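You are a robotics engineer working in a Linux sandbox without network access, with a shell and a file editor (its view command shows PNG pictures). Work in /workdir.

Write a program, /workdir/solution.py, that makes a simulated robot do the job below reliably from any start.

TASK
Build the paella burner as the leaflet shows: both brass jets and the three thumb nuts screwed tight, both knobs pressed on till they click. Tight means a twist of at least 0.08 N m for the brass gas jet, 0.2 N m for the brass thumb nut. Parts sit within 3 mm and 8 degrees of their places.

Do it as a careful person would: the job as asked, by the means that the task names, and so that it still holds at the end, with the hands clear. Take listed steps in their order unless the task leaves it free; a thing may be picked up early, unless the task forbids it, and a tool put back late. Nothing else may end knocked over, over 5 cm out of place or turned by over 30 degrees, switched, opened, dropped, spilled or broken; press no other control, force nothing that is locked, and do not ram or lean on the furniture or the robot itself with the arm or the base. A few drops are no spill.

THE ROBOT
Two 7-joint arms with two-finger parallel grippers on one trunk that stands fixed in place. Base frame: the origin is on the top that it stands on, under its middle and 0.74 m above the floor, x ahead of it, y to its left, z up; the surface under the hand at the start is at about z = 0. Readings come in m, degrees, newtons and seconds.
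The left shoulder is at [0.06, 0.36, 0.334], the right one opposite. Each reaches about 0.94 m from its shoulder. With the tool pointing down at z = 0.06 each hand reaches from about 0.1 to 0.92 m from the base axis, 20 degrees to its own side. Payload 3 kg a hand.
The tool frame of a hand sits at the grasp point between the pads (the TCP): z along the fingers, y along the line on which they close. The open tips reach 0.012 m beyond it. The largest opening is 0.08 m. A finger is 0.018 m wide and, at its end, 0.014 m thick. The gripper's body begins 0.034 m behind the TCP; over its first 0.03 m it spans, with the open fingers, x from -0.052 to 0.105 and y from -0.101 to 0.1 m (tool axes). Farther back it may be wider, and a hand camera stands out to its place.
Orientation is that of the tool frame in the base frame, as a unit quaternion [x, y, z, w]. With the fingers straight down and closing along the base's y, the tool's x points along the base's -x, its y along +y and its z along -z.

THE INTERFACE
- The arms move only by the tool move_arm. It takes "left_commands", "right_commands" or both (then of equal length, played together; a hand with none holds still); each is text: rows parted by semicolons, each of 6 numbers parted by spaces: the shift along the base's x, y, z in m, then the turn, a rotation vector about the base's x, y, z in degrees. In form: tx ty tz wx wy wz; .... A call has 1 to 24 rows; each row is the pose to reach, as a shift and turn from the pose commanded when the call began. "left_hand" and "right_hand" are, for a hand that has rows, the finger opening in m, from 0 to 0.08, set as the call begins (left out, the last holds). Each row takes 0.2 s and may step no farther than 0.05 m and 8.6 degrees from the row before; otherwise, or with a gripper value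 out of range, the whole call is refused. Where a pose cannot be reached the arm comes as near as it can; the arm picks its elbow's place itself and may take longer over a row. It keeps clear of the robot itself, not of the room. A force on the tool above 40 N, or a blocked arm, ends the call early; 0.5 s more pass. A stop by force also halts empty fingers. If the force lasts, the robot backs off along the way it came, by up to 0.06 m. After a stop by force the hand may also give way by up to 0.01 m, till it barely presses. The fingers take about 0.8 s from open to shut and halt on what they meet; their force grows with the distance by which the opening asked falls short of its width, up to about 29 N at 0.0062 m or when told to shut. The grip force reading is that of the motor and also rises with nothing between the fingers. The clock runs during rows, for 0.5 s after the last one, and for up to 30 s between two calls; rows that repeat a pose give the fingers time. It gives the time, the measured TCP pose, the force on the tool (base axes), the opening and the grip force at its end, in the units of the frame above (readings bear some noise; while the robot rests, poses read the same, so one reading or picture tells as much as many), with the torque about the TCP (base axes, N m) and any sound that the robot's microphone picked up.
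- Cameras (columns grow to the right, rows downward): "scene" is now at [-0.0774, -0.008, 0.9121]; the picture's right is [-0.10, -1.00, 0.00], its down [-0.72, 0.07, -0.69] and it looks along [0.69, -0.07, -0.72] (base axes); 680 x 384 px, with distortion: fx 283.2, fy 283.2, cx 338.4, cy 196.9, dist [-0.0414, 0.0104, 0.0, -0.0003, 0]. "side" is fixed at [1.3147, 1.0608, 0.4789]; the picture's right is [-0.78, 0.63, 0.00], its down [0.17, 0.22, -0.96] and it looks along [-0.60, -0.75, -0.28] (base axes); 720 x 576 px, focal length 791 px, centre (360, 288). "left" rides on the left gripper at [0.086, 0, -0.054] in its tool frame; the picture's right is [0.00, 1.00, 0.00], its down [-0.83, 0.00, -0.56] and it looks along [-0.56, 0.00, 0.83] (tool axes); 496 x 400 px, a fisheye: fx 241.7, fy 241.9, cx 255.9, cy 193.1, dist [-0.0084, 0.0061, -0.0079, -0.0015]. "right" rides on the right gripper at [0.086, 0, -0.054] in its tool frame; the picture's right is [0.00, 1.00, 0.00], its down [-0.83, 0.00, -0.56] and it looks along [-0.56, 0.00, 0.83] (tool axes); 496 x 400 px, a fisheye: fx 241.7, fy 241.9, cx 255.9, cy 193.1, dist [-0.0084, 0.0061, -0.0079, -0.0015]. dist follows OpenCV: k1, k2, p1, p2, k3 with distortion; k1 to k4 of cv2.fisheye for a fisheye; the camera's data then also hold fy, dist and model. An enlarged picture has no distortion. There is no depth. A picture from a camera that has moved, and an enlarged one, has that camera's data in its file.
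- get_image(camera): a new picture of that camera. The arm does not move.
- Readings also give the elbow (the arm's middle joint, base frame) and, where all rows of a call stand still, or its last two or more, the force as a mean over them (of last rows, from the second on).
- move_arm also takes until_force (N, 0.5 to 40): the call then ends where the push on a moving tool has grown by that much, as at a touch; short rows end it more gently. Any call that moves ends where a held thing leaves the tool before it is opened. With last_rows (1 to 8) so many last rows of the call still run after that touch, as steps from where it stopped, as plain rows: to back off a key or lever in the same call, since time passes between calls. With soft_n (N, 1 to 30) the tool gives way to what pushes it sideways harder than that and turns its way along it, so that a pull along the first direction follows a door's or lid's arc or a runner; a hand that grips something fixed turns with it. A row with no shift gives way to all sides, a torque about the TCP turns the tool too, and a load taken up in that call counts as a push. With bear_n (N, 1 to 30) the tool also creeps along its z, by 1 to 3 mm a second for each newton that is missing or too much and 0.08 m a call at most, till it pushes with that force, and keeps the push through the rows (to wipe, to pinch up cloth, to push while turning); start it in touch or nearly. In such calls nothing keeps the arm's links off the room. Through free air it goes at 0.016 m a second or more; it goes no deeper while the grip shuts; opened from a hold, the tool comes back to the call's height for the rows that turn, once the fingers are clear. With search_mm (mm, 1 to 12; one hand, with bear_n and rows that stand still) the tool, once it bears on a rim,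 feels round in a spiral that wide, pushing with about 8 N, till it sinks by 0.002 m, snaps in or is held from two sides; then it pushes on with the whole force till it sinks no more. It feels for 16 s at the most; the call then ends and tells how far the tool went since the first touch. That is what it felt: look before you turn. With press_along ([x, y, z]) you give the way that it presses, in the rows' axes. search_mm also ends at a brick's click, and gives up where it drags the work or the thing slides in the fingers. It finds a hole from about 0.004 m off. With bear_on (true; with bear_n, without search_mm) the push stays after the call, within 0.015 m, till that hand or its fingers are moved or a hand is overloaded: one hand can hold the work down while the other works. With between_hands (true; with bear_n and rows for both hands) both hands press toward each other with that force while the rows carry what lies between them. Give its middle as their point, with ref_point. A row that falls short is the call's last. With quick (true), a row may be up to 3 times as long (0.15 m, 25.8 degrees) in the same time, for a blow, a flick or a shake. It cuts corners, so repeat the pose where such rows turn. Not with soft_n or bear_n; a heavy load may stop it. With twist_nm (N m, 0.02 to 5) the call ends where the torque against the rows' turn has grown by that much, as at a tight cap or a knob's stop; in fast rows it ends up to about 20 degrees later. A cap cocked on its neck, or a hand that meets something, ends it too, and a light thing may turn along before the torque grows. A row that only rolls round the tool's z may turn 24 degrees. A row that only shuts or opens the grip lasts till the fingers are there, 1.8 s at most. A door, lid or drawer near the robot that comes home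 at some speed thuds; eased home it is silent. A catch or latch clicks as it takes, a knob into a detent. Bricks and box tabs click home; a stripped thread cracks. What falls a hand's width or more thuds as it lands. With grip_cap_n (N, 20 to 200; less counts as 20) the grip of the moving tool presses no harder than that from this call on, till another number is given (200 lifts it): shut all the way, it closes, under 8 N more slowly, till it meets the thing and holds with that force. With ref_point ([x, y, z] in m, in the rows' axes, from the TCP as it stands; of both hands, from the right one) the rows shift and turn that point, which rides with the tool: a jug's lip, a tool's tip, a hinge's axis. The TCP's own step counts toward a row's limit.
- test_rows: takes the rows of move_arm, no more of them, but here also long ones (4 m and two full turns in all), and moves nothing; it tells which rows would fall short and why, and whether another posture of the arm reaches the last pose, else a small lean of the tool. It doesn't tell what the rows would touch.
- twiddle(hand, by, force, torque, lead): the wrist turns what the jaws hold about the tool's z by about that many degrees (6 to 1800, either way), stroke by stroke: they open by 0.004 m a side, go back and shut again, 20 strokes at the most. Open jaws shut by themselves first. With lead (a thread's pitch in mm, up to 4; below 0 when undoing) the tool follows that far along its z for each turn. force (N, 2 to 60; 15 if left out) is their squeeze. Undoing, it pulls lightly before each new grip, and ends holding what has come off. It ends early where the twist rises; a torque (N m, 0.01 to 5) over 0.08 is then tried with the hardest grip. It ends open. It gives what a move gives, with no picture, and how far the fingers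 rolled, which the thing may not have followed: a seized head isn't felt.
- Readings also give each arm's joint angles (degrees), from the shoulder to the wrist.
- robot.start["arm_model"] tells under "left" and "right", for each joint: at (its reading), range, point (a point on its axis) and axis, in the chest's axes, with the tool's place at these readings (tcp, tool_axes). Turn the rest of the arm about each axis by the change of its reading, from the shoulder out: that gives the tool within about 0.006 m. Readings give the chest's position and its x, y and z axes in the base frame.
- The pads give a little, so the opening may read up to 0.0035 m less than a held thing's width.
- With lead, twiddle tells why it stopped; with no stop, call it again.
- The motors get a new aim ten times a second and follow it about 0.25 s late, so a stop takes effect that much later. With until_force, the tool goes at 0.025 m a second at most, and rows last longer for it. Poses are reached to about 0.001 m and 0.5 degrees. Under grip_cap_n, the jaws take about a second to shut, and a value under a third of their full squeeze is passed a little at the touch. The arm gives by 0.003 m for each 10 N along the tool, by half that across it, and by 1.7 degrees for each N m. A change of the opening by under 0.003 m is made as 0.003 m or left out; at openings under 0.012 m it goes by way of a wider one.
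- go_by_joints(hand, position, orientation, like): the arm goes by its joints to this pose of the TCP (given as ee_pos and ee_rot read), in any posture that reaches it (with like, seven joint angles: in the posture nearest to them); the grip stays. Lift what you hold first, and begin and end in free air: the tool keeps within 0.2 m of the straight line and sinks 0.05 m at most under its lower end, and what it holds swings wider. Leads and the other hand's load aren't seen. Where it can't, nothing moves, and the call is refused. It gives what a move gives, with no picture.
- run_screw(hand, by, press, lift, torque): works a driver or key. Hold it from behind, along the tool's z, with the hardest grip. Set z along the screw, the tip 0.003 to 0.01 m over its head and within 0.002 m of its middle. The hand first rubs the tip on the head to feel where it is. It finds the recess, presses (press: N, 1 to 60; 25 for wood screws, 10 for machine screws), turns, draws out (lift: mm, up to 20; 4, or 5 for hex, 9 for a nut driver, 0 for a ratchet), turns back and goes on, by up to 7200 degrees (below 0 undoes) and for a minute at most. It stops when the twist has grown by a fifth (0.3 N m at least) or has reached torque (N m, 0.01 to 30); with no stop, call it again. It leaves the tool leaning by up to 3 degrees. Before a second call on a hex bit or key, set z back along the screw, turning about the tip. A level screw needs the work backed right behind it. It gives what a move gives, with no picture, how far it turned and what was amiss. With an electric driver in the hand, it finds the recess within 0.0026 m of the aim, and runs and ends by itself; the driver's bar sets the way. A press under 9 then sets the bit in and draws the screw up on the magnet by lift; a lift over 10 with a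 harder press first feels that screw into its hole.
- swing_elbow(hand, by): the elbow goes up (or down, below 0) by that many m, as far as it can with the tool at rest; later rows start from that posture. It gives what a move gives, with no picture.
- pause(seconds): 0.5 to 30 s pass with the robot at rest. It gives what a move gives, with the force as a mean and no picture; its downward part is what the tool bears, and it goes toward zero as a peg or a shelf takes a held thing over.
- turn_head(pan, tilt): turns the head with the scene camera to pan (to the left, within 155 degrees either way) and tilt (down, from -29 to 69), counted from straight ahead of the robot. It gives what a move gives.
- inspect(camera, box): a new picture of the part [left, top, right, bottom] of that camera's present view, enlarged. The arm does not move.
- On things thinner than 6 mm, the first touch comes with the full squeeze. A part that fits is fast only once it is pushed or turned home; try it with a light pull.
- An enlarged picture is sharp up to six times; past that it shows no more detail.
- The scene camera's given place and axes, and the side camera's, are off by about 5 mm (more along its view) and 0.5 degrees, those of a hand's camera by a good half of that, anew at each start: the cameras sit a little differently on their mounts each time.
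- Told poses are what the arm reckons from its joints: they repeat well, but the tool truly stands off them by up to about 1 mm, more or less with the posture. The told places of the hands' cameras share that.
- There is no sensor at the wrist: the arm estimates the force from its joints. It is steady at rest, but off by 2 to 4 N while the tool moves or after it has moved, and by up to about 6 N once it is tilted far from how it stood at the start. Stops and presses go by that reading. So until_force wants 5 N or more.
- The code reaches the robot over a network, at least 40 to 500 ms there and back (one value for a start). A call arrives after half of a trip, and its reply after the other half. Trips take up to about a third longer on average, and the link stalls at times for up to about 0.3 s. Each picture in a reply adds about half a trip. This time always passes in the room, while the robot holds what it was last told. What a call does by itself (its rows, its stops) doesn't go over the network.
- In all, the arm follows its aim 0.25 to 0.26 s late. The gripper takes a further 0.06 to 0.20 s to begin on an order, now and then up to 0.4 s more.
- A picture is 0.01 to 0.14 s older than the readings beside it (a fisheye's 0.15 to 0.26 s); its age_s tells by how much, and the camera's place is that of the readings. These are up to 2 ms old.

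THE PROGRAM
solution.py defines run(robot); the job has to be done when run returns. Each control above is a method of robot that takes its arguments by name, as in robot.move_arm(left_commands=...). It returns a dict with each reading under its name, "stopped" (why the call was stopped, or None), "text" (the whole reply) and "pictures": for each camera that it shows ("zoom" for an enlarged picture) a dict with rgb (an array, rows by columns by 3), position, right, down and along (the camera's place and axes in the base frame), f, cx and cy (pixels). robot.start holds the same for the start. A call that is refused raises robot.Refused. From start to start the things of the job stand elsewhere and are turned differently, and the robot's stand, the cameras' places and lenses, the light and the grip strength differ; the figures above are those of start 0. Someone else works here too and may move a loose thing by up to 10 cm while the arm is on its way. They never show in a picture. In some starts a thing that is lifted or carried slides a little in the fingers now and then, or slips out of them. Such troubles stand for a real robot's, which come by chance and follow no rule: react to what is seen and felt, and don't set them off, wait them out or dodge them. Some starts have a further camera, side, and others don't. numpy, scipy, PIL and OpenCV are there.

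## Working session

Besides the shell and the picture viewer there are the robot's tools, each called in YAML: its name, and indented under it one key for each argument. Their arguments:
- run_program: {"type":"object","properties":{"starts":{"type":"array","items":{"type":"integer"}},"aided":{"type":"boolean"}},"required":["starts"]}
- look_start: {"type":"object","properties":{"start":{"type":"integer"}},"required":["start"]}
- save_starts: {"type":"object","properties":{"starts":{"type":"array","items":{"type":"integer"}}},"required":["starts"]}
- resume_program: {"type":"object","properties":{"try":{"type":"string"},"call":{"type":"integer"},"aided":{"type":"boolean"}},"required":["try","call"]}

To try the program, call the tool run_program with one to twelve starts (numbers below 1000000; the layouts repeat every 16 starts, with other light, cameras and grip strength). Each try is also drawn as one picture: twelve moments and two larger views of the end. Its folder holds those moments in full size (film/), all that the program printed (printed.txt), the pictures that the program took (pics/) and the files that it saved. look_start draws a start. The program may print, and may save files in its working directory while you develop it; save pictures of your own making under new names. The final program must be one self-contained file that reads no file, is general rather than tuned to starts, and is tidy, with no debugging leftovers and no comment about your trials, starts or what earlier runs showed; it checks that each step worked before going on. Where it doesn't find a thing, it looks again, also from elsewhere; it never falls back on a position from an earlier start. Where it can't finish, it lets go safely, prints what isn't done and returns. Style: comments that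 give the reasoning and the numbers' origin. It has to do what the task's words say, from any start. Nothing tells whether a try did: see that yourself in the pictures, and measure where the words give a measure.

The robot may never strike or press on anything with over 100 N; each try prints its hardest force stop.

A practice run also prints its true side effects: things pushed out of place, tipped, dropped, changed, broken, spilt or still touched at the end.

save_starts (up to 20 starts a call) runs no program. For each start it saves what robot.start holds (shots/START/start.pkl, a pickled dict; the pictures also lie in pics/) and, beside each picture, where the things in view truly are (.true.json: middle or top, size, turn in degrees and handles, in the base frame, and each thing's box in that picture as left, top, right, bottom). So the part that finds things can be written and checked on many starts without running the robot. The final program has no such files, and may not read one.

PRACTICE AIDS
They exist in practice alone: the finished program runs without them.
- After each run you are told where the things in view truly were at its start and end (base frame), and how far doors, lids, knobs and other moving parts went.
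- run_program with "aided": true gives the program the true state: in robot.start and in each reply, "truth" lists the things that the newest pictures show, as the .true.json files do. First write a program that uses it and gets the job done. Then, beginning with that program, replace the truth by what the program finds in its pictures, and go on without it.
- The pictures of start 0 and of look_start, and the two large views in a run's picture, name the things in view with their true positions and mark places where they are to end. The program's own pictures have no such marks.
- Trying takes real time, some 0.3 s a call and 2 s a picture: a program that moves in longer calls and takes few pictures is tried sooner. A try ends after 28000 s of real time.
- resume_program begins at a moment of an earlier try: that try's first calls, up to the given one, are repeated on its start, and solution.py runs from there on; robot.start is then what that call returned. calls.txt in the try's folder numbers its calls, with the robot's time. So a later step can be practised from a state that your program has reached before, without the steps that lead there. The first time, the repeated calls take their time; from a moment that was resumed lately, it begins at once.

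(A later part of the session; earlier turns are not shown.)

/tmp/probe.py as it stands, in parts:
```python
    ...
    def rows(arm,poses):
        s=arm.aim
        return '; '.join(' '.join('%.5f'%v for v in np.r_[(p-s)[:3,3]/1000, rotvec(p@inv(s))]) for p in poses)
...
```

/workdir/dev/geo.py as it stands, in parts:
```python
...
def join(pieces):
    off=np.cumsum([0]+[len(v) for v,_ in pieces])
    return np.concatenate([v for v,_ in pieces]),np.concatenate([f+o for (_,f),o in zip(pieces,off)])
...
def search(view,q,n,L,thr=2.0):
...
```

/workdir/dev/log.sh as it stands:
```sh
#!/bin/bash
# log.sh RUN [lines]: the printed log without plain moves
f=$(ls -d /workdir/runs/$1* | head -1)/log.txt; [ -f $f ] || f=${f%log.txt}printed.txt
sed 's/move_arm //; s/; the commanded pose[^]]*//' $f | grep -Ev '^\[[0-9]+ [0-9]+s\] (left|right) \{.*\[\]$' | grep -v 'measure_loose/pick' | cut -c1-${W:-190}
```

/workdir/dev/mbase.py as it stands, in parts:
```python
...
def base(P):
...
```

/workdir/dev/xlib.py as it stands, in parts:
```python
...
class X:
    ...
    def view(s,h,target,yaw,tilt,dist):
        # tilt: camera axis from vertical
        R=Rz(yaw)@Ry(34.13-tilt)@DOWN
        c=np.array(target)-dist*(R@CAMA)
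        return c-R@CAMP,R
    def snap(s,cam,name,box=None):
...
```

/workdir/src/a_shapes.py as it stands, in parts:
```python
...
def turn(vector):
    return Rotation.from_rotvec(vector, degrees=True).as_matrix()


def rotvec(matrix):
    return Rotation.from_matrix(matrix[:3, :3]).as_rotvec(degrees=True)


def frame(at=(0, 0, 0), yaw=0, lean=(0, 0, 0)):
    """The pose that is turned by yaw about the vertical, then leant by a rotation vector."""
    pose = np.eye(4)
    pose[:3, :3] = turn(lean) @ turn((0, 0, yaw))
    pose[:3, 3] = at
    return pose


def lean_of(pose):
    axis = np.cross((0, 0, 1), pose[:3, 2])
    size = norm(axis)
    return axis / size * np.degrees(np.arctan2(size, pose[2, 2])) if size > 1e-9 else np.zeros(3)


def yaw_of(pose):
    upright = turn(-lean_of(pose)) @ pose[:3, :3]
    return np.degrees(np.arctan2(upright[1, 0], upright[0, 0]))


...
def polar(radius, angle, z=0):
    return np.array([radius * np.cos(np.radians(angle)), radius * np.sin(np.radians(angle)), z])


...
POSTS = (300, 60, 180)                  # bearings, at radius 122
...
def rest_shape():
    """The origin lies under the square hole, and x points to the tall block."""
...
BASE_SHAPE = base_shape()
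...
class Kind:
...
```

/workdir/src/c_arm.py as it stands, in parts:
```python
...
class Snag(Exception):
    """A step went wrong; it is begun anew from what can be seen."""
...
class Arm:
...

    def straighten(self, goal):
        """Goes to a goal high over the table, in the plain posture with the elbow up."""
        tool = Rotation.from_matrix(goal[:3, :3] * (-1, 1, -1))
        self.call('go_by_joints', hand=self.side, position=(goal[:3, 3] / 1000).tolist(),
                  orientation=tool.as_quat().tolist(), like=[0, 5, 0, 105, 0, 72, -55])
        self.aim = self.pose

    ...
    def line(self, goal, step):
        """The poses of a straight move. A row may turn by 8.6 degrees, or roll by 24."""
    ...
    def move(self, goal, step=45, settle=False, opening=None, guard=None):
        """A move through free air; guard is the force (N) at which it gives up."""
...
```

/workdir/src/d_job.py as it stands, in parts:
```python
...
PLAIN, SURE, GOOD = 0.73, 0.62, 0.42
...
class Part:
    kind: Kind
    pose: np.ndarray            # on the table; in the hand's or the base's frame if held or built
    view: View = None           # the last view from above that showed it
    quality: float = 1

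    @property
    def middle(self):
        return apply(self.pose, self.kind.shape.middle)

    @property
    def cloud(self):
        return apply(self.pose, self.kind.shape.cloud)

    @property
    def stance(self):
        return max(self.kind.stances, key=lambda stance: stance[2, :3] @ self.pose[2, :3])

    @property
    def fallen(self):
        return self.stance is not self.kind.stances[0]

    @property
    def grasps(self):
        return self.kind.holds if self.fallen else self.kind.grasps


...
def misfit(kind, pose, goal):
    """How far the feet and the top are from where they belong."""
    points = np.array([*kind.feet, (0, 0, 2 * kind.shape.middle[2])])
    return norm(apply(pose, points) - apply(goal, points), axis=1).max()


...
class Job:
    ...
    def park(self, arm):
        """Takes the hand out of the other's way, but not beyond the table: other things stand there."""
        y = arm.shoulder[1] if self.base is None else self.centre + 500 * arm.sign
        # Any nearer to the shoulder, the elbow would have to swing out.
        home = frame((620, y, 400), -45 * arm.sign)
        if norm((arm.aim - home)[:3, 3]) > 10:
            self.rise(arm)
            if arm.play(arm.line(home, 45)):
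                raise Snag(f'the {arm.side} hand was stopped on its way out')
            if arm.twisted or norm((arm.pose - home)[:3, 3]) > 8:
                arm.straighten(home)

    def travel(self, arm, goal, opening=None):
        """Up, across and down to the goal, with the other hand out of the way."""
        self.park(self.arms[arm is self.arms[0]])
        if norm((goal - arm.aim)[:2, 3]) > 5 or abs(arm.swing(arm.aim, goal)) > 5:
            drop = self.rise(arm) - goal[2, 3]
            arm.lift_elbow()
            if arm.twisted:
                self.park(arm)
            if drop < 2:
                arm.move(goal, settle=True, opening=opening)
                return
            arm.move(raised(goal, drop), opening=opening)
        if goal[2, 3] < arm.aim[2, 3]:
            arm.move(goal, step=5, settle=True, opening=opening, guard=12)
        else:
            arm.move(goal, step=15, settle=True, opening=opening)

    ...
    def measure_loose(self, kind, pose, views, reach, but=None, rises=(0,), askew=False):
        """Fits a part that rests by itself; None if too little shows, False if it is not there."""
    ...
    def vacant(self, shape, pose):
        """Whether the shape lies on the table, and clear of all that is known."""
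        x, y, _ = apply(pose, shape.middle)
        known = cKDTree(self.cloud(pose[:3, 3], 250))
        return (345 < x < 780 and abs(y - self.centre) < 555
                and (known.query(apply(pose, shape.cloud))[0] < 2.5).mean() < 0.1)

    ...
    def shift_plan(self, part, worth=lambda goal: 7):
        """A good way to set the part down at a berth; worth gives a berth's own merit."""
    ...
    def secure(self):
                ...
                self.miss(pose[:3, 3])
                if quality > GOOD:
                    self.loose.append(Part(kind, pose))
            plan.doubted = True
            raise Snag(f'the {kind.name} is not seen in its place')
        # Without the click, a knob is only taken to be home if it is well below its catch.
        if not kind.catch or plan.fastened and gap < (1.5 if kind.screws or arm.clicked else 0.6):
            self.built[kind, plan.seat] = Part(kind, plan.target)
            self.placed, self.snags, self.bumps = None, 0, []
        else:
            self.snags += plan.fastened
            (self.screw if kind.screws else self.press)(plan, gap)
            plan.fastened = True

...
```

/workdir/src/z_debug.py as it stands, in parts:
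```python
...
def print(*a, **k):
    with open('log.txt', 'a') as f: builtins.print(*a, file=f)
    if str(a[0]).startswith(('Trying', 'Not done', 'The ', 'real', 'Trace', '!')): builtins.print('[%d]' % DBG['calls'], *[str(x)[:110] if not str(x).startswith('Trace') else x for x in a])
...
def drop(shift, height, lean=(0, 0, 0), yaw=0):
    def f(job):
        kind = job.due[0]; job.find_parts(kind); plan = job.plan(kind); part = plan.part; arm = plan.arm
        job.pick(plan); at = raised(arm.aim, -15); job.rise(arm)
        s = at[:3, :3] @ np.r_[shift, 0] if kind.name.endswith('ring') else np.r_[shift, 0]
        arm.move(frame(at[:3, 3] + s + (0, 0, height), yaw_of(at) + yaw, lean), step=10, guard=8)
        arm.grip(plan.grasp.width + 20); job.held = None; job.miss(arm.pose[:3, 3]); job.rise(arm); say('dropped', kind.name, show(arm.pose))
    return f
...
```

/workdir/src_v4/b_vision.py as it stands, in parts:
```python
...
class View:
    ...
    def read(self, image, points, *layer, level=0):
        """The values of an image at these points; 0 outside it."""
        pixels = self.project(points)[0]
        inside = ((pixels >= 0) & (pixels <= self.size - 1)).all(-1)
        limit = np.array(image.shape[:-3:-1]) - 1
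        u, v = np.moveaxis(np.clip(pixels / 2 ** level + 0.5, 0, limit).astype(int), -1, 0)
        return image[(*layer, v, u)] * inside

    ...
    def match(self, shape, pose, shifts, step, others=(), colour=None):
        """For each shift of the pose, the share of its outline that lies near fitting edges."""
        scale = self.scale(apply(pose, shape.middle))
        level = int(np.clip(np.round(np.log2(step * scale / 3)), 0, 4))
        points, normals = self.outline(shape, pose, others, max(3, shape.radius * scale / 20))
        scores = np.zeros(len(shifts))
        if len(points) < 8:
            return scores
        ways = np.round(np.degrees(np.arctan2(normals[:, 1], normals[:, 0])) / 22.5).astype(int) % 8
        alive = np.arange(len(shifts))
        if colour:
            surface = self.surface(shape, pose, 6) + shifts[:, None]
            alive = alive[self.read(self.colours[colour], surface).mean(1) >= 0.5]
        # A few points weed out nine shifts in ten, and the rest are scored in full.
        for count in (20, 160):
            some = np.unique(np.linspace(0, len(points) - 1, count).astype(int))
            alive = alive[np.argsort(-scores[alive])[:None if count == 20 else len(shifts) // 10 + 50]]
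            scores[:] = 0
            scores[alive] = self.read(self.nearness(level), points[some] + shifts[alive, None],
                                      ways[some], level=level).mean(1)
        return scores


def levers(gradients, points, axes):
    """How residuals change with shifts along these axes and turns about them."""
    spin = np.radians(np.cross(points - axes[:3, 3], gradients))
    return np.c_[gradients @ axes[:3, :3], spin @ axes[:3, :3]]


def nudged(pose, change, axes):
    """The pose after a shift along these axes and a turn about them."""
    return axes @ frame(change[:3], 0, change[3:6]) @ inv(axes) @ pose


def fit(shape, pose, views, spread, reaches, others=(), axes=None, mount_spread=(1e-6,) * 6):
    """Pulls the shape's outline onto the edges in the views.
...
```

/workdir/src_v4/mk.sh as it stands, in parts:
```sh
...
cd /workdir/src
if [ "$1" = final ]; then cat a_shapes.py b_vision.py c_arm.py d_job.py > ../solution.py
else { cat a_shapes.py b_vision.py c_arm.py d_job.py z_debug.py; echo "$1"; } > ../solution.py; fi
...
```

```bash
cd /workdir; W=210 dev/log.sh 032_start6 | awk '/sabotage knob/{f=1} f' | head -70; grep -h -E 'straighten|meeting' runs/032_*/log.txt | cut -c1-200
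```

```text
! sabotage knob 1
[782 1500s] pick knob left seat None merit 5.3 onward (656.75 348.50 23.58) yaw 91.90 lean (-0.00 -0.02) -> (656.75 348.50 23.58) yaw 91.90 lean (-0.00 -0.02)
[786 1511s]   fit#606 (3 of 5) measure_loose knob [786] (655.64 349.17 4.11) yaw 1.90 lean (0.53 -0.19) q 0.77
[786 1511s]   fit#612 (3 of 5) measure_loose knob [786] (657.03 348.42 25.26) yaw -54.39 lean (150.84 -74.02) q 0.48
[786 1511s]   fit#615 (0 of 1) measure_loose knob [470, 786] (655.63 349.27 3.98) yaw 1.90 lean (0.46 -0.23) q 0.74
[790 1519s] picked w 30.2 (0.17 0.01 -22.30) yaw -89.80 lean (0.03 -0.21) q [31.6, 40.6, -29.6, 114.3, 34.7, 33.6, 70.1] grip 45.0
[796 1532s]   fit#617 (0 of 1) measure_held knob [796] (0.15 0.46 -22.30) yaw -89.80 lean (1.69 0.19) q 0.86
[798 1535s]   fit#618 (0 of 1) measure_held knob [796, 798] (0.02 0.41 -22.37) yaw -89.81 lean (2.03 0.85) q 0.86
[798 1535s] meeting [[-3.6, 1.3, 26.1, 133.3, 77.8, 52.8, -123.8], [31.6, 5.5, -2.5, 129.9, 82.3, 46.8, -32.9]]
[804 1549s] parked left [10.6, 0.3, -17.2, 108.2, 0.2, 71.4, -51.7]
[805 1553s] parked right [-23.5, 7.2, 2.5, 99.4, -0.3, 73.5, -66.1]
[806 1555s] right {} (584.00 -534.80 339.00) yaw 76.91 lean (-0.30 5.18) w 0.0 F [-2.2, -1.6, 1.0] T [0.19, -0.28, -0.02] ['heard: thud', 'stopped in row 5 (right hand): the held thing left the tool]
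Trying again: the right hand was stopped: stopped in row 5 (right hand): the held thing left the tool
[806 1555s] == checkpoint RECOVER
[807 1557s] right {'right_hand': 0.008} (583.50 -535.90 338.80) yaw 76.84 lean (-0.21 5.24) w 7.9 F [-2.0, -1.5, 0.6] T [0.2, -0.23, -0.04] ['heard: thud, thud, thud, thud']
[807 1557s] == checkpoint fetch knob
[811 1563s]   detect knob [809, 811] 2s []
[813 1568s]   detect knob [813] 0s []
[815 1571s]   detect knob [815] 0s []
[818 1575s]   detect knob [818] 0s []
[820 1578s]   detect knob [820] 0s []
[821 1581s] parked right [-17.9, 7.2, -3.5, 99.2, 0.4, 73.7, -66.5]
[823 1584s]   detect knob [823] 0s []
[825 1587s]   detect knob [825] 0s []
[826 1591s] parked left [2.3, 0.3, -8.7, 108.0, 0.2, 71.5, -51.5]
[828 1594s]   detect knob [828] 0s []
[830 1597s]   detect knob [830] 0s []
[831 1599s] parked right [-23.4, 7.1, 2.4, 99.3, -0.4, 73.5, -66.1]
[833 1603s]   detect knob [833] 0s []
[835 1605s]   detect knob [835] 0s []
[837 1608s]   detect knob [837] 0s []
[837 1608s] pick knob left seat 0 merit 1.6  (660.58 286.79 18.61) yaw -8.10 lean (-0.00 -0.06) -> (688.03 -105.86 54.55) yaw -38.07 lean (-0.00 0.01)
[840 1616s]   fit#626 (3 of 5) measure_loose knob [840] (660.02 287.02 3.73) yaw 1.90 lean (-0.16 0.06) q 0.74
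[840 1616s]   fit#630 (1 of 5) measure_loose knob [840] (658.71 287.66 24.35) yaw -161.62 lean (30.65 -171.64) q 0.45
[840 1616s]   fit#635 (0 of 1) measure_loose knob [837, 840] (659.92 287.04 3.83) yaw 1.90 lean (-0.12 0.04) q 0.72
[844 1623s] picked w 29.9 (0.60 -0.03 -18.37) yaw 9.92 lean (-0.08 0.11) q [6.9, 36.7, 0.0, 114.0, 0.3, 28.8, -1.4] grip 44.7
[844 1623s] == checkpoint held
[849 1631s]   fit#637 (0 of 1) measure_held knob [848, 849] (0.60 0.02 -18.41) yaw 9.92 lean (-0.18 0.22) q 0.8
[849 1631s]   fit#638 measure_base/line_up/insert/advance base [848, 849] (512.52 -76.80 -0.28) yaw 1.88 lean (0.01 0.04) q 0.94
[851 1637s] left {'until_force': 6} (687.20 -105.60 55.70) yaw -38.07 lean (0.03 -0.25) w 29.9 F [0.3, -1.2, 2.5] T [-0.05, -0.07, -0.05] ["stopped in row 12 (left hand): the force on the tool changed by as muc
gap 1.2850757510576756 [0.17 0.12]
[852 1638s] == checkpoint secure
[855 1640s]   fit#639 measure_base/secure/advance base [854, 855] (512.55 -76.76 -0.25) yaw 1.87 lean (0.00 0.02) q 0.91
[855 1640s]   fit#640 (0 of 4) secure knob [854, 855] (687.70 -105.66 37.64) yaw -28.13 lean (-0.20 -0.05) q 0.79
check knob gap 1.6 misfit 0.5 q 0.79
[858 1649s] left {'until_force': 30} (687.70 -106.30 70.40) yaw -38.07 lean (-0.11 0.04) w 0.0 F [-0.4, -0.3, 2.4] T [-0.1, -0.06, -0.11] ["stopped in row 20 (left hand): the force on the tool changed by as muc
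[860 1655s] left {'until_force': 36} (687.10 -106.30 69.10) yaw -38.07 lean (0.00 0.00) w 0.0 F [-0.8, 0.7, 2.3] T [-0.16, -0.13, 0.0] ['heard: snap', "stopped in row 22 (left hand): the force on the tool chang
[861 1657s] == checkpoint secure
[864 1658s]   fit#644 measure_base/secure/advance base [863, 864] (512.71 -76.58 -0.38) yaw 1.80 lean (0.01 0.03) q 0.92
[864 1658s]   fit#645 (0 of 4) secure knob [863, 864] (687.67 -106.03 36.20) yaw -28.20 lean (-0.19 -0.19) q 0.8
check knob gap 0.3 misfit 0.2 q 0.80
[864 1658s] == checkpoint fetch knob
[866 1664s] parked left [-4.9, 0.4, -1.7, 107.8, 0.4, 71.8, -52.0]
[870 1672s]   detect knob [868, 870] 2s []
[875 1684s]   detect knob [872, 875] 3s []
[879 1695s]   detect knob [877, 879] 2s []
[883 1705s]   detect knob [881, 883] 3s []
[884 1711s] parked right [-10.7, 7.3, -11.1, 99.3, 1.5, 73.6, -67.6]
[888 1718s]   detect knob [886, 888] 2s []
[893 1729s]   detect knob [890, 893] 3s []
[894 1735s] parked left [0.9, 0.4, -7.5, 107.9, 0.4, 71.6, -51.9]
[898 1741s]   detect knob [896, 898] 2s []
[902 1752s]   detect knob [900, 902] 2s []
[903 1756s] parked right [-13.0, 7.2, -8.7, 99.5, 1.2, 73.4, -67.0]
[907 1763s]   detect knob [905, 907] 2s []
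[911 1773s]   detect knob [909, 911] 2s []
Trying again: no knob was found.
[911 1773s] == checkpoint RECOVER
[912 1778s] parked left [1.2, 0.4, -7.7, 108.0, -0.1, 71.6, -51.6]
[914 1781s]   fit#765 find_base/recover/build base [914] (513.05 -76.50 0.37) yaw 1.93 lean (-0.05 0.02) q 0.81
[753 1456s] meeting [[19.9, 1.0, 2.3, 133.6, 78.3, 53.3, -123.9], [24.9, 5.5, 4.4, 129.8, 81.3, 46.4, -32.4]]
[823 1611s] meeting [[-3.5, 6.8, 33.4, 129.7, 78.6, 44.3, -121.6], [16.2, -0.9, 7.2, 133.7, 77.2, 51.4, -29.2]]
[613 1212s] straighten left [45.7, 1.0, -53.1, 107.7, 0.8, 71.7, -52.6] [45.7, 0.9, -53.0, 107.8, 0.8, 71.6, -52.7] (620.10 429.00 400.20) yaw -45.13 lean (0.06 -0.15)
[764 1507s] meeting [[2.3, 0.3, 20.5, 134.4, 79.2, 51.5, -122.4], [30.0, 5.8, -1.0, 129.4, 81.4, 47.3, -32.7]]
[834 1664s] meeting [[-18.2, 8.3, 48.8, 129.9, 76.9, 41.9, -121.2], [18.8, -0.9, 4.1, 133.6, 76.4, 51.9, -28.6]]
[451 825s] meeting [[2.3, 11.9, 10.9, 135.4, 99.4, 80.1, -148.2], [54.3, 17.6, -35.4, 132.2, 112.0, 86.9, -55.5]]
[646 1215s] meeting [[-19.5, 19.4, 41.7, 131.2, 100.8, 68.5, -60.2], [33.2, 13.5, -21.4, 135.1, 102.7, 87.9, 33.0]]
[801 1511s] meeting [[-20.9, 14.5, 35.0, 135.3, 97.3, 75.3, -149.2], [17.2, 14.6, 3.2, 131.7, 106.7, 78.1, -58.3]]
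[874 1664s] meeting [[-36.3, 28.0, 60.3, 130.9, 95.2, 59.1, -61.5], [7.1, 11.9, 6.1, 135.6, 100.5, 81.3, 32.3]]
[881 1680s] straighten right [-63.3, 9.8, 45.4, 99.4, -7.2, 73.7, -61.1] [-12.4, 7.3, -9.3, 99.3, 1.1, 73.6, -66.8] (620.20 -577.00 399.70) yaw 44.92 lean (-0.09 0.21)
[448 835s] meeting [[7.1, 11.7, 6.0, 135.1, 99.5, 80.8, -147.7], [53.3, 17.5, -34.4, 132.2, 111.9, 86.9, -55.6]]
[643 1231s] meeting [[-13.6, 18.0, 35.3, 131.2, 101.9, 70.7, -59.8], [32.0, 13.1, -20.5, 134.9, 101.7, 87.0, 32.9]]
[798 1535s] meeting [[-3.6, 1.3, 26.1, 133.3, 77.8, 52.8, -123.8], [31.6, 5.5, -2.5, 129.9, 82.3, 46.8, -32.9]]
[763 1446s] meeting [[17.1, 0.6, 5.6, 133.8, 78.4, 51.8, -123.3], [29.3, 5.6, -0.2, 129.7, 81.8, 47.2, -33.1]]
[833 1599s] meeting [[-8.6, 7.3, 38.8, 129.7, 78.3, 43.5, -121.5], [20.2, -0.7, 2.4, 133.5, 76.5, 52.3, -29.0]]
[444 725s] meeting [[2.3, 11.7, 11.2, 135.3, 99.4, 79.5, -147.9], [51.8, 17.0, -32.8, 132.2, 111.6, 86.1, -56.1]]
[639 1075s] meeting [[-14.6, 18.0, 36.5, 131.3, 101.8, 70.1, -59.9], [34.8, 15.8, -24.1, 132.3, 100.0, 91.0, 33.8]]
[794 1341s] meeting [[-3.6, 0.3, 26.8, 133.9, 78.0, 51.0, -123.2], [20.9, 5.7, 8.3, 129.8, 81.6, 46.4, -33.3]]
[865 1478s] meeting [[-12.7, 7.5, 43.1, 129.8, 77.7, 42.9, -121.4], [13.6, -0.9, 9.2, 133.7, 76.9, 52.1, -29.8]]
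```

```bash
cd /workdir; W=170 dev/log.sh 032_start4 | awk '/^\[59[0-9] /{f=1} /^\[64[0-9] /{f=0} f' | grep -v -E 'fit#|stroke' | head -30; echo; for s in 2 4 5 6 8 9; do echo == $s; W=200 dev/log.sh 032_start$s | awk '/sabotage small ring/{f=1} /fetch large ring/{f=0} f' | grep -E 'detect small|pick |Trying|dropped' ; done
```

```text
[598 1183s] == checkpoint secure
check thumb nut gap -0.3 misfit 0.3 q 0.85
[601 1185s] == checkpoint fetch thumb nut
[603 1190s] pick thumb nut left seat 2 merit 6.0  (460.51 330.83 20.18) yaw -90.08 lean (0.03 -0.02) -> (385.63 -71.03 94.16) yaw 10.07 lean (0.04 0.03)
[610 1206s] picked w 22.2 (-0.11 -0.08 -16.82) yaw 89.92 lean (-0.28 0.09) q [37.4, 20.7, -24.4, 151.3, 41.1, 12.4, -116.0] grip 43.7
[610 1206s] == checkpoint held
[613 1212s] straighten left [45.7, 1.0, -53.1, 107.7, 0.8, 71.7, -52.6] [45.7, 0.9, -53.0, 107.8, 0.8, 71.6, -52.7] (620.10 429.00 400.20) yaw -45.13 lean (0.06 -0.15)
[613 1212s] parked left [45.7, 0.9, -53.0, 107.8, 0.8, 71.6, -52.7]
[619 1224s] left {'until_force': 6} (385.60 -69.80 100.20) yaw 10.10 lean (0.11 0.01) w 22.2 F [0.0, -0.7, 1.0] T [0.4, 0.14, -0.02] ["stopped in row 8 (left hand): the f
gap 5.798423210458708 [0.14 0.88]
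[620 1225s] == checkpoint secure
check thumb nut gap 5.9 misfit 0.5 q 0.87
sector 9.904832607947137 -220.09516739205287
[677 1340s] == checkpoint secure
check thumb nut gap -0.1 misfit 0.4 q 0.87
[680 1342s] == checkpoint fetch wind guard
[682 1346s] pick wind guard left seat 0 merit 8.0  (501.27 213.13 68.13) yaw 85.81 lean (0.01 0.09) -> (641.70 -81.82 73.72) yaw -95.16 lean (-0.01 0.07)
[689 1361s] picked w 2.5 (-11.73 -0.53 -64.23) yaw 94.81 lean (-0.05 -0.04) q [51.4, 17.4, -29.6, 143.2, 22.1, 23.0, 88.4] grip 43.9
[689 1361s] == checkpoint held
[697 1382s] left {'until_force': 6} (641.70 -82.90 74.90) yaw -95.27 lean (0.00 0.00) w 2.5 F [-0.7, 0.4, 1.7] T [0.12, -0.07, -0.02] ["stopped in row 17 (left hand): the
gap 0.32211303102316435 [ 0.4  -0.18]
[698 1383s] == checkpoint secure
check wind guard gap -0.0 misfit 0.8 q 0.97
[701 1385s] == checkpoint fetch wind guard
[704 1391s] pick wind guard left seat 1 merit 8.4  (390.93 200.07 67.67) yaw -89.26 lean (-0.06 -0.02) -> (439.88 46.34 74.10) yaw -150.17 lean (-0.03 0.02)
[711 1404s] picked w 3.5 (0.29 0.03 -64.60) yaw -89.84 lean (0.03 -0.11) q [50.2, 4.7, -22.6, 161.6, 7.4, 14.1, -68.9] grip 43.9
[711 1404s] == checkpoint held
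gap -0.3983759027493079 [ 0.13 -0.3 ]
[719 1422s] == checkpoint secure
check wind guard gap -0.1 misfit 0.7 q 0.94

== 2
[295 522s] pick small ring right seat 0 merit 5.3  (538.53 -304.68 30.15) yaw 60.35 lean (0.02 -0.00) -> (568.41 6.24 61.32) yaw 60.45 lean (0.00 0.00)
[308 552s] dropped small ring (513.80 -335.70 130.50) yaw 59.90 lean (0.10 0.06)
[312 559s]   detect small ring [310, 312] 5s ['(480.04 -303.29 3.93) yaw -36.61 lean (-0.28 0.06) q 0.93']
[314 566s] pick small ring right seat 0 merit 3.9  (512.54 -326.86 30.20) yaw 53.36 lean (-0.00 -0.15) -> (568.41 6.24 61.32) yaw 60.45 lean (0.00 0.00)
== 4
[278 498s] pick small ring right seat 0 merit 5.2  (537.03 -404.40 30.02) yaw 59.71 lean (0.00 -0.04) -> (540.57 -89.81 61.19) yaw 59.60 lean (0.03 0.04)
Trying again: the right hand was stopped: stopped in row 4 (right hand): the held thing left the tool
[292 525s]   detect small ring [290, 292] 6s ['(528.90 -377.20 3.86) yaw -35.42 lean (0.20 0.04) q 0.89']
[294 535s] pick small ring right seat None merit 5.1  (496.10 -354.14 30.19) yaw 54.70 lean (0.05 -0.04) -> (505.23 -425.29 30.50) yaw 179.60 lean (0.00 0.00)
[310 577s] pick small ring right seat 0 merit 5.7  (506.43 -346.75 30.32) yaw 179.51 lean (0.04 -0.07) -> (540.57 -89.81 61.19) yaw 59.60 lean (0.03 0.04)
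== 5
[276 466s] pick small ring right seat 0 merit 5.2  (538.45 -405.03 30.03) yaw 60.04 lean (0.00 -0.05) -> (550.97 -94.64 61.35) yaw 62.91 lean (0.03 0.01)
[288 490s] dropped small ring (570.40 -426.50 129.80) yaw 60.16 lean (0.06 -0.10)
[292 496s]   detect small ring [290, 292] 7s ['(515.58 -410.21 4.45) yaw -19.80 lean (-0.51 -0.32) q 0.92']
[294 506s] pick small ring right seat None merit 6.0  (528.70 -372.01 30.36) yaw 160.21 lean (0.03 -0.13) -> (528.60 -406.90 30.50) yaw 47.91 lean (0.00 0.00)
[309 544s] pick small ring right seat 0 merit 5.8  (473.43 -410.94 30.27) yaw -41.87 lean (0.06 -0.18) -> (550.97 -94.64 61.35) yaw 62.91 lean (0.03 0.01)
== 6
[288 509s] pick small ring right seat 0 merit 5.9  (537.75 -404.59 30.40) yaw 60.00 lean (-0.20 0.04) -> (547.85 -95.94 61.23) yaw 62.14 lean (0.02 0.00)
[300 534s] dropped small ring (496.90 -401.80 130.20) yaw 59.75 lean (0.06 -0.10)
[304 541s]   detect small ring [302, 304] 6s ['(480.58 -367.77 4.18) yaw -13.95 lean (0.42 0.42) q 0.94']
[306 549s] pick small ring right seat 0 merit 8.5  (519.79 -377.43 30.46) yaw 76.04 lean (-0.05 -0.03) -> (547.85 -95.94 61.23) yaw 62.14 lean (0.02 0.00)
== 8
[294 527s] pick small ring right seat 0 merit 5.5  (537.57 -405.32 29.58) yaw 59.94 lean (-0.14 0.11) -> (567.36 -104.50 61.37) yaw 60.87 lean (0.05 0.04)
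[306 552s] dropped small ring (515.30 -379.90 129.80) yaw 60.10 lean (0.10 0.06)
[310 559s]   detect small ring [308, 310] 7s ['(483.21 -366.78 4.23) yaw -28.66 lean (0.14 0.32) q 0.93']
[312 568s] pick small ring right seat 0 merit 8.6  (518.69 -386.12 30.40) yaw 61.28 lean (0.06 -0.08) -> (567.36 -104.50 61.37) yaw 60.87 lean (0.05 0.04)
== 9
[285 439s] pick small ring right seat 0 merit 5.5  (536.58 -404.32 29.13) yaw 59.77 lean (0.07 0.09) -> (548.05 -95.76 61.25) yaw 60.94 lean (0.02 0.01)
[297 463s] dropped small ring (496.90 -401.60 130.20) yaw 59.75 lean (-0.10 -0.06)
[301 469s]   detect small ring [299, 301] 7s ['(477.11 -379.76 3.97) yaw -29.51 lean (0.31 0.33) q 0.93']
[303 478s] pick small ring right seat 0 merit 8.6  (512.58 -399.94 30.11) yaw 60.45 lean (0.02 -0.14) -> (548.05 -95.76 61.25) yaw 60.94 lean (0.02 0.01)
```

```bash
cd /workdir; python3 - <<'E'
import re,glob,numpy as np
Q=[]
for f in sorted(glob.glob('runs/03[02]_start*/log.txt')):
    for l in open(f):
        if 'picked w' in l:
            q=eval(re.search(r' q (\[.*?\])',l).group(1)); Q.append(q)
            if max(abs(q[2]),abs(q[4]))>42: print(f[5:17],l[:22],q)
Q=np.array(Q); print(len(Q)); print(np.percentile(abs(Q[:,2]),[50,90,99,100]),np.percentile(abs(Q[:,4]),[50,90,99,100]))
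E
grep -c parked runs/030_start2?/log.txt runs/032_*/log.txt | tr '\n' ' '
```

```text
030_start18/ [740 1339s] picked w 3 [58.7, 5.6, -44.5, 162.3, 15.6, 14.0, -90.6]
030_start20/ [430 828s] picked w 23 [49.5, 18.2, -31.1, 158.6, 56.5, 11.3, -76.8]
030_start20/ [586 1133s] picked w 2 [42.7, 21.8, -28.8, 150.7, 46.0, 14.0, -119.8]
030_start23/ [700 1421s] picked w 3 [72.3, 8.4, -56.2, 161.6, 28.9, 15.1, -96.2]
030_start29/ [718 1373s] picked w 3 [66.0, 6.2, -50.9, 162.2, 20.2, 14.7, -94.6]
032_start2/l [745 1439s] picked w 3 [30.1, 44.0, -36.1, 112.4, 42.3, 37.1, 56.7]
032_start4/l [756 1490s] picked w 3 [41.4, 41.1, -36.8, 118.5, 43.1, 34.2, 64.2]
032_start8/l [755 1430s] picked w 3 [41.2, 42.4, -36.6, 115.9, 42.8, 35.6, 66.3]
348
[ 8.1   25.66  39.953 56.2  ] [ 9.7   25.2   42.565 56.5  ]
runs/030_start20/log.txt:10 runs/030_start21/log.txt:10 runs/030_start22/log.txt:8 runs/030_start23/log.txt:8 runs/030_start24/log.txt:9 runs/030_start25/log.txt:8 runs/030_start26/log.txt:11 runs/030_start27/log.txt:10 runs/030_start28/log.txt:12 runs/030_start29/log.txt:10 runs/032_start2/log.txt:14 runs/032_start4/log.txt:16 runs/032_start5/log.txt:22 runs/032_start6/log.txt:31 runs/032_start8/log.txt:17 runs/032_start9/log.txt:21 
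```

```bash
cd /workdir; cp -r src src_v5; cd src; python3 - <<'E'
import re
s=open('c_arm.py').read()
old=s[s.index("    @property\n    def twisted"):s.index("    def straighten")]
new='''    @property
    def twist(self):
        """How far upper arm or forearm has rolled. With the fingers down, it stays under 60."""
        return max(abs(self.joints[2]), abs(self.joints[4]))

'''
open('c_arm.py','w').write(s.replace(old,new))
s=open('d_job.py').read()
s=s.replace("if arm.twisted or norm(","if arm.twist > 40 or norm(")
s=s.replace("""            if arm.twisted:
                self.park(arm)
""","""            if arm.twist > 60:
                self.park(arm)                  # a hand-over leaves the arm wound up
""")
s=re.sub(r"\n *print\('(gap|check|sector)'.*","",s)
s=re.sub(r"\n *if height < 1: print\('stroke.*","",s)
open('d_job.py','w').write(s)
E
grep -n 'print' d_job.py c_arm.py; awk 'length>100 {print FILENAME":"FNR": "$0}' a_shapes.py b_vision.py c_arm.py d_job.py; python3 -m pyflakes --version 2>&1 | head -1
```

```text
d_job.py:779:                print(f'Trying again: {snag}.')
d_job.py:793:            print(f'The hands are not clear: {snag}.')
d_job.py:795:        print('Not done: ' + ', '.join(undone) if undone else 'The burner is built.')
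a_shapes.py:265:             self.stances.append(frame((-x, -y, -(self.shape.corners @ turn(lean)[2]).min()), 0, lean))
a_shapes.py:323:     return Kind('pan rest', rest_shape(), 'dark', [frame(polar(122, a, 66), a + 180) for a in POSTS],
b_vision.py:151:         """The share of the shape's near side that is in view, and of that, the share so coloured."""
b_vision.py:172:             alive = alive[np.argsort(-scores[alive])[:None if count == 20 else len(shifts) // 10 + 50]]
b_vision.py:215:             rows.append(np.c_[levers(gradients, points, axes), -levers(gradients, points, view.camera),
c_arm.py:23:     gaps = (np.maximum(boxes[0] - x, x - boxes[1]), np.maximum(boxes[2] - abs(y), abs(y) - boxes[3]),
c_arm.py:59:         self.pose[:3, :3] = Rotation.from_quat(reply[self.side + '_ee_rot']).as_matrix() * (-1, 1, -1)
c_arm.py:62:         self.heard += ''.join(line for line in reply['text'].splitlines() if line.startswith('heard'))
c_arm.py:87:         """How far the pose lies within the arm's limits, in mm or degrees; below 0 it is outside."""
c_arm.py:99:         """The elbow creeps sideways from move to move. With the upper arm forward it can be undone."""
c_arm.py:122:             rows = [np.r_[(pose - start)[:3, 3] / 1000, rotvec(pose @ inv(start))] for pose in chunk]
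c_arm.py:138:         return [frame(start[:3, 3] + s * shift, yaw_of(start) + s * swing, lean_of(start) + s * lean)
c_arm.py:153:             self.aim = nudged(goal, 0.3 * np.r_[miss, rotvec(self.pose @ inv(goal))], frame(goal[:3, 3]))
d_job.py:132:         """The kinds with parts at unknown places, the large first: they hide and mimic the small."""
d_job.py:149:         """Lifts the hand straight up till it and its load are above everything; gives that height."""
d_job.py:157:         """Takes the hand out of the other's way, but not beyond the table: other things stand there."""
d_job.py:225:                 pose, quality = fit(BASE_SHAPE, pose, [view], (5, 5, 3, 0.5, 0.5, 3), (8, 5, 3, 2, 1), load)
d_job.py:276:         return (part.quality > (SURE if kind.round else PLAIN) and self.vacant(kind.rough, part.pose)
d_job.py:309:             seen = self.measure_loose(part.kind, part.pose, showing, 3, but=part) if showing else None
d_job.py:478:                 plan = plan or self.shift_plan(other, lambda goal: norm((goal[:3, 3] - palm)[:2]) - 120)
d_job.py:582:         # It lies flat against the pads, but may have slid down or swung about the line between them.
d_job.py:624:             raise Snag(f'the {kind.name} stopped {gap:.1f} mm above and {aside:.1f} mm beside its seat')
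d_job.py:692:                 arm.move(frame(start - (0, 0, share * (lead + 0.3)), first + share * (last - first)))
d_job.py:702:         """Presses a knob home with the shut fingertips, harder each time till it is heard to snap."""
python3.13: No module named pyflakes
```

```bash
cd /workdir/src; python3 - <<'E'
def edit(f, pairs):
    s=open(f).read()
    for a,b in pairs:
        assert s.count(a)==1,(f,a,s.count(a))
        s=s.replace(a,b)
    open(f,'w').write(s)
edit('a_shapes.py',[
("""            self.stances.append(frame((-x, -y, -(self.shape.corners @ turn(lean)[2]).min()), 0, lean))
""","""            lowest = (self.shape.corners @ turn(lean)[2]).min()
            self.stances.append(frame((-x, -y, -lowest), 0, lean))
"""),
("""    return Kind('pan rest', rest_shape(), 'dark', [frame(polar(122, a, 66), a + 180) for a in POSTS],
                23, grasps, falls=[(90, 9, 0), (-90, 9, 0), (0, -155, 0)], holds=fallen)
""","""    seats = [frame(polar(122, a, 66), a + 180) for a in POSTS]
    return Kind('pan rest', rest_shape(), 'dark', seats, 23, grasps,
                falls=[(90, 9, 0), (-90, 9, 0), (0, -155, 0)], holds=fallen)
"""),
])
edit('b_vision.py',[
('''"""The share of the shape's near side that is in view, and of that, the share so coloured."""''',
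 '''"""The share of the shape's near side that is in view, and how much of it is so coloured."""'''),
("""        for count in (20, 160):
            some = np.unique(np.linspace(0, len(points) - 1, count).astype(int))
            alive = alive[np.argsort(-scores[alive])[:None if count == 20 else len(shifts) // 10 + 50]]
""","""        for count, keep in ((20, len(shifts)), (160, len(shifts) // 10 + 50)):
            some = np.unique(np.linspace(0, len(points) - 1, count).astype(int))
            alive = alive[np.argsort(-scores[alive])[:keep]]
"""),
("""            rows.append(np.c_[levers(gradients, points, axes), -levers(gradients, points, view.camera),
                              (gradients * swell).sum(1)])
""","""            rows.append(np.c_[levers(gradients, points, axes),
                              -levers(gradients, points, view.camera), (gradients * swell).sum(1)])
"""),
])
edit('c_arm.py',[
("""    gaps = (np.maximum(boxes[0] - x, x - boxes[1]), np.maximum(boxes[2] - abs(y), abs(y) - boxes[3]),
            boxes[4] - z)
""","""    gaps = (np.maximum(boxes[0] - x, x - boxes[1]),
            np.maximum(boxes[2] - abs(y), abs(y) - boxes[3]), boxes[4] - z)
"""),
("""        self.pose[:3, :3] = Rotation.from_quat(reply[self.side + '_ee_rot']).as_matrix() * (-1, 1, -1)
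""","""        tool = Rotation.from_quat(reply[self.side + '_ee_rot'])
        self.pose[:3, :3] = tool.as_matrix() * (-1, 1, -1)
"""),
("""        self.heard += ''.join(line for line in reply['text'].splitlines() if line.startswith('heard'))
""","""        lines = reply['text'].splitlines()
        self.heard += ''.join(line for line in lines if line.startswith('heard'))
"""),
('''"""How far the pose lies within the arm's limits, in mm or degrees; below 0 it is outside."""''',
 '''"""How far the pose lies within the arm's limits, in mm or degrees; outside, below 0."""'''),
('''"""The elbow creeps sideways from move to move. With the upper arm forward it can be undone."""''',
 '''"""Undoes the elbow's sideways creep, which takes the upper arm leaning forward."""'''),
("""            rows = [np.r_[(pose - start)[:3, 3] / 1000, rotvec(pose @ inv(start))] for pose in chunk]
""","""            rows = [np.r_[(pose - start)[:3, 3] / 1000, rotvec(pose @ inv(start))]
                    for pose in chunk]
"""),
("""        return [frame(start[:3, 3] + s * shift, yaw_of(start) + s * swing, lean_of(start) + s * lean)
""","""        return [frame(start[:3, 3] + s * shift, yaw_of(start) + s * swing,
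                      lean_of(start) + s * lean)
"""),
("""            self.aim = nudged(goal, 0.3 * np.r_[miss, rotvec(self.pose @ inv(goal))], frame(goal[:3, 3]))
""","""            bias = 0.3 * np.r_[miss, rotvec(self.pose @ inv(goal))]
            self.aim = nudged(goal, bias, frame(goal[:3, 3]))
"""),
])
edit('d_job.py',[
('''"""The kinds with parts at unknown places, the large first: they hide and mimic the small."""''',
 '''"""The kinds with parts at unknown places; the large first, as they mimic the small."""'''),
('''"""Lifts the hand straight up till it and its load are above everything; gives that height."""''',
 '''"""Lifts the hand straight up till its load is above everything; gives that height."""'''),
('''"""Takes the hand out of the other's way, but not beyond the table: other things stand there."""''',
 '''"""Takes the hand out of the other's way, but not into the room beyond the table."""'''),
("""                pose, quality = fit(BASE_SHAPE, pose, [view], (5, 5, 3, 0.5, 0.5, 3), (8, 5, 3, 2, 1), load)
""","""                pose, quality = fit(BASE_SHAPE, pose, [view], (5, 5, 3, 0.5, 0.5, 3),
                                    (8, 5, 3, 2, 1), load)
"""),
("""        return (part.quality > (SURE if kind.round else PLAIN) and self.vacant(kind.rough, part.pose)
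""","""        return (part.quality > (SURE if kind.round else PLAIN)
                and self.vacant(kind.rough, part.pose)
"""),
("""            seen = self.measure_loose(part.kind, part.pose, showing, 3, but=part) if showing else None
""","""            seen = showing and self.measure_loose(part.kind, part.pose, showing, 3, but=part)
"""),
("""                plan = plan or self.shift_plan(other, lambda goal: norm((goal[:3, 3] - palm)[:2]) - 120)
""","""                plan = plan or self.shift_plan(
                    other, lambda goal: norm((goal[:3, 3] - palm)[:2]) - 120)
"""),
("# It lies flat against the pads, but may have slid down or swung about the line between them.",
 "# It lies flat against the pads, but may have slid down or swung between them."),
("""            raise Snag(f'the {kind.name} stopped {gap:.1f} mm above and {aside:.1f} mm beside its seat')
""","""            raise Snag(f'the {kind.name} stopped {gap:.1f} mm above its seat, {aside:.1f} mm aside')
"""),
("""                arm.move(frame(start - (0, 0, share * (lead + 0.3)), first + share * (last - first)))
""","""                sunk = start - (0, 0, share * (lead + 0.3))
                arm.move(frame(sunk, first + share * (last - first)))
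"""),
('''"""Presses a knob home with the shut fingertips, harder each time till it is heard to snap."""''',
 '''"""Presses a knob home with the shut fingertips, harder each time till it clicks."""'''),
("""            self.placed, self.snags, self.bumps = None, 0, []
""","""            self.placed, self.snags, self.bumps = None, 0, []
            print(f'Fitted: {kind.name}, {misfit(kind, pose, goal):.1f} mm from its place.')
"""),
])
E
awk 'length>100 {print FILENAME":"FNR": "$0}' a_shapes.py b_vision.py c_arm.py d_job.py
cat > sab2.txt <<'E'
def SABOTAGE(job):
    r = np.random.default_rng(int(job.base[0, 3]) + 1000 * int(abs(job.base[1, 3])))
    names = ['jet', 'air collar', 'large ring', 'pan rest', 'thumb nut', 'wind guard', 'knob']
    return {str(n): drop(polar(r.uniform(0, 12), r.uniform(0, 360))[:2], r.uniform(30, 90), (*r.uniform(-14, 14, 2), 0), r.uniform(-12, 12)) for n in r.permutation(names)[:4]}
E
./mk.sh "$(cat sab2.txt)"
```

```text
1752 ../solution.py
```

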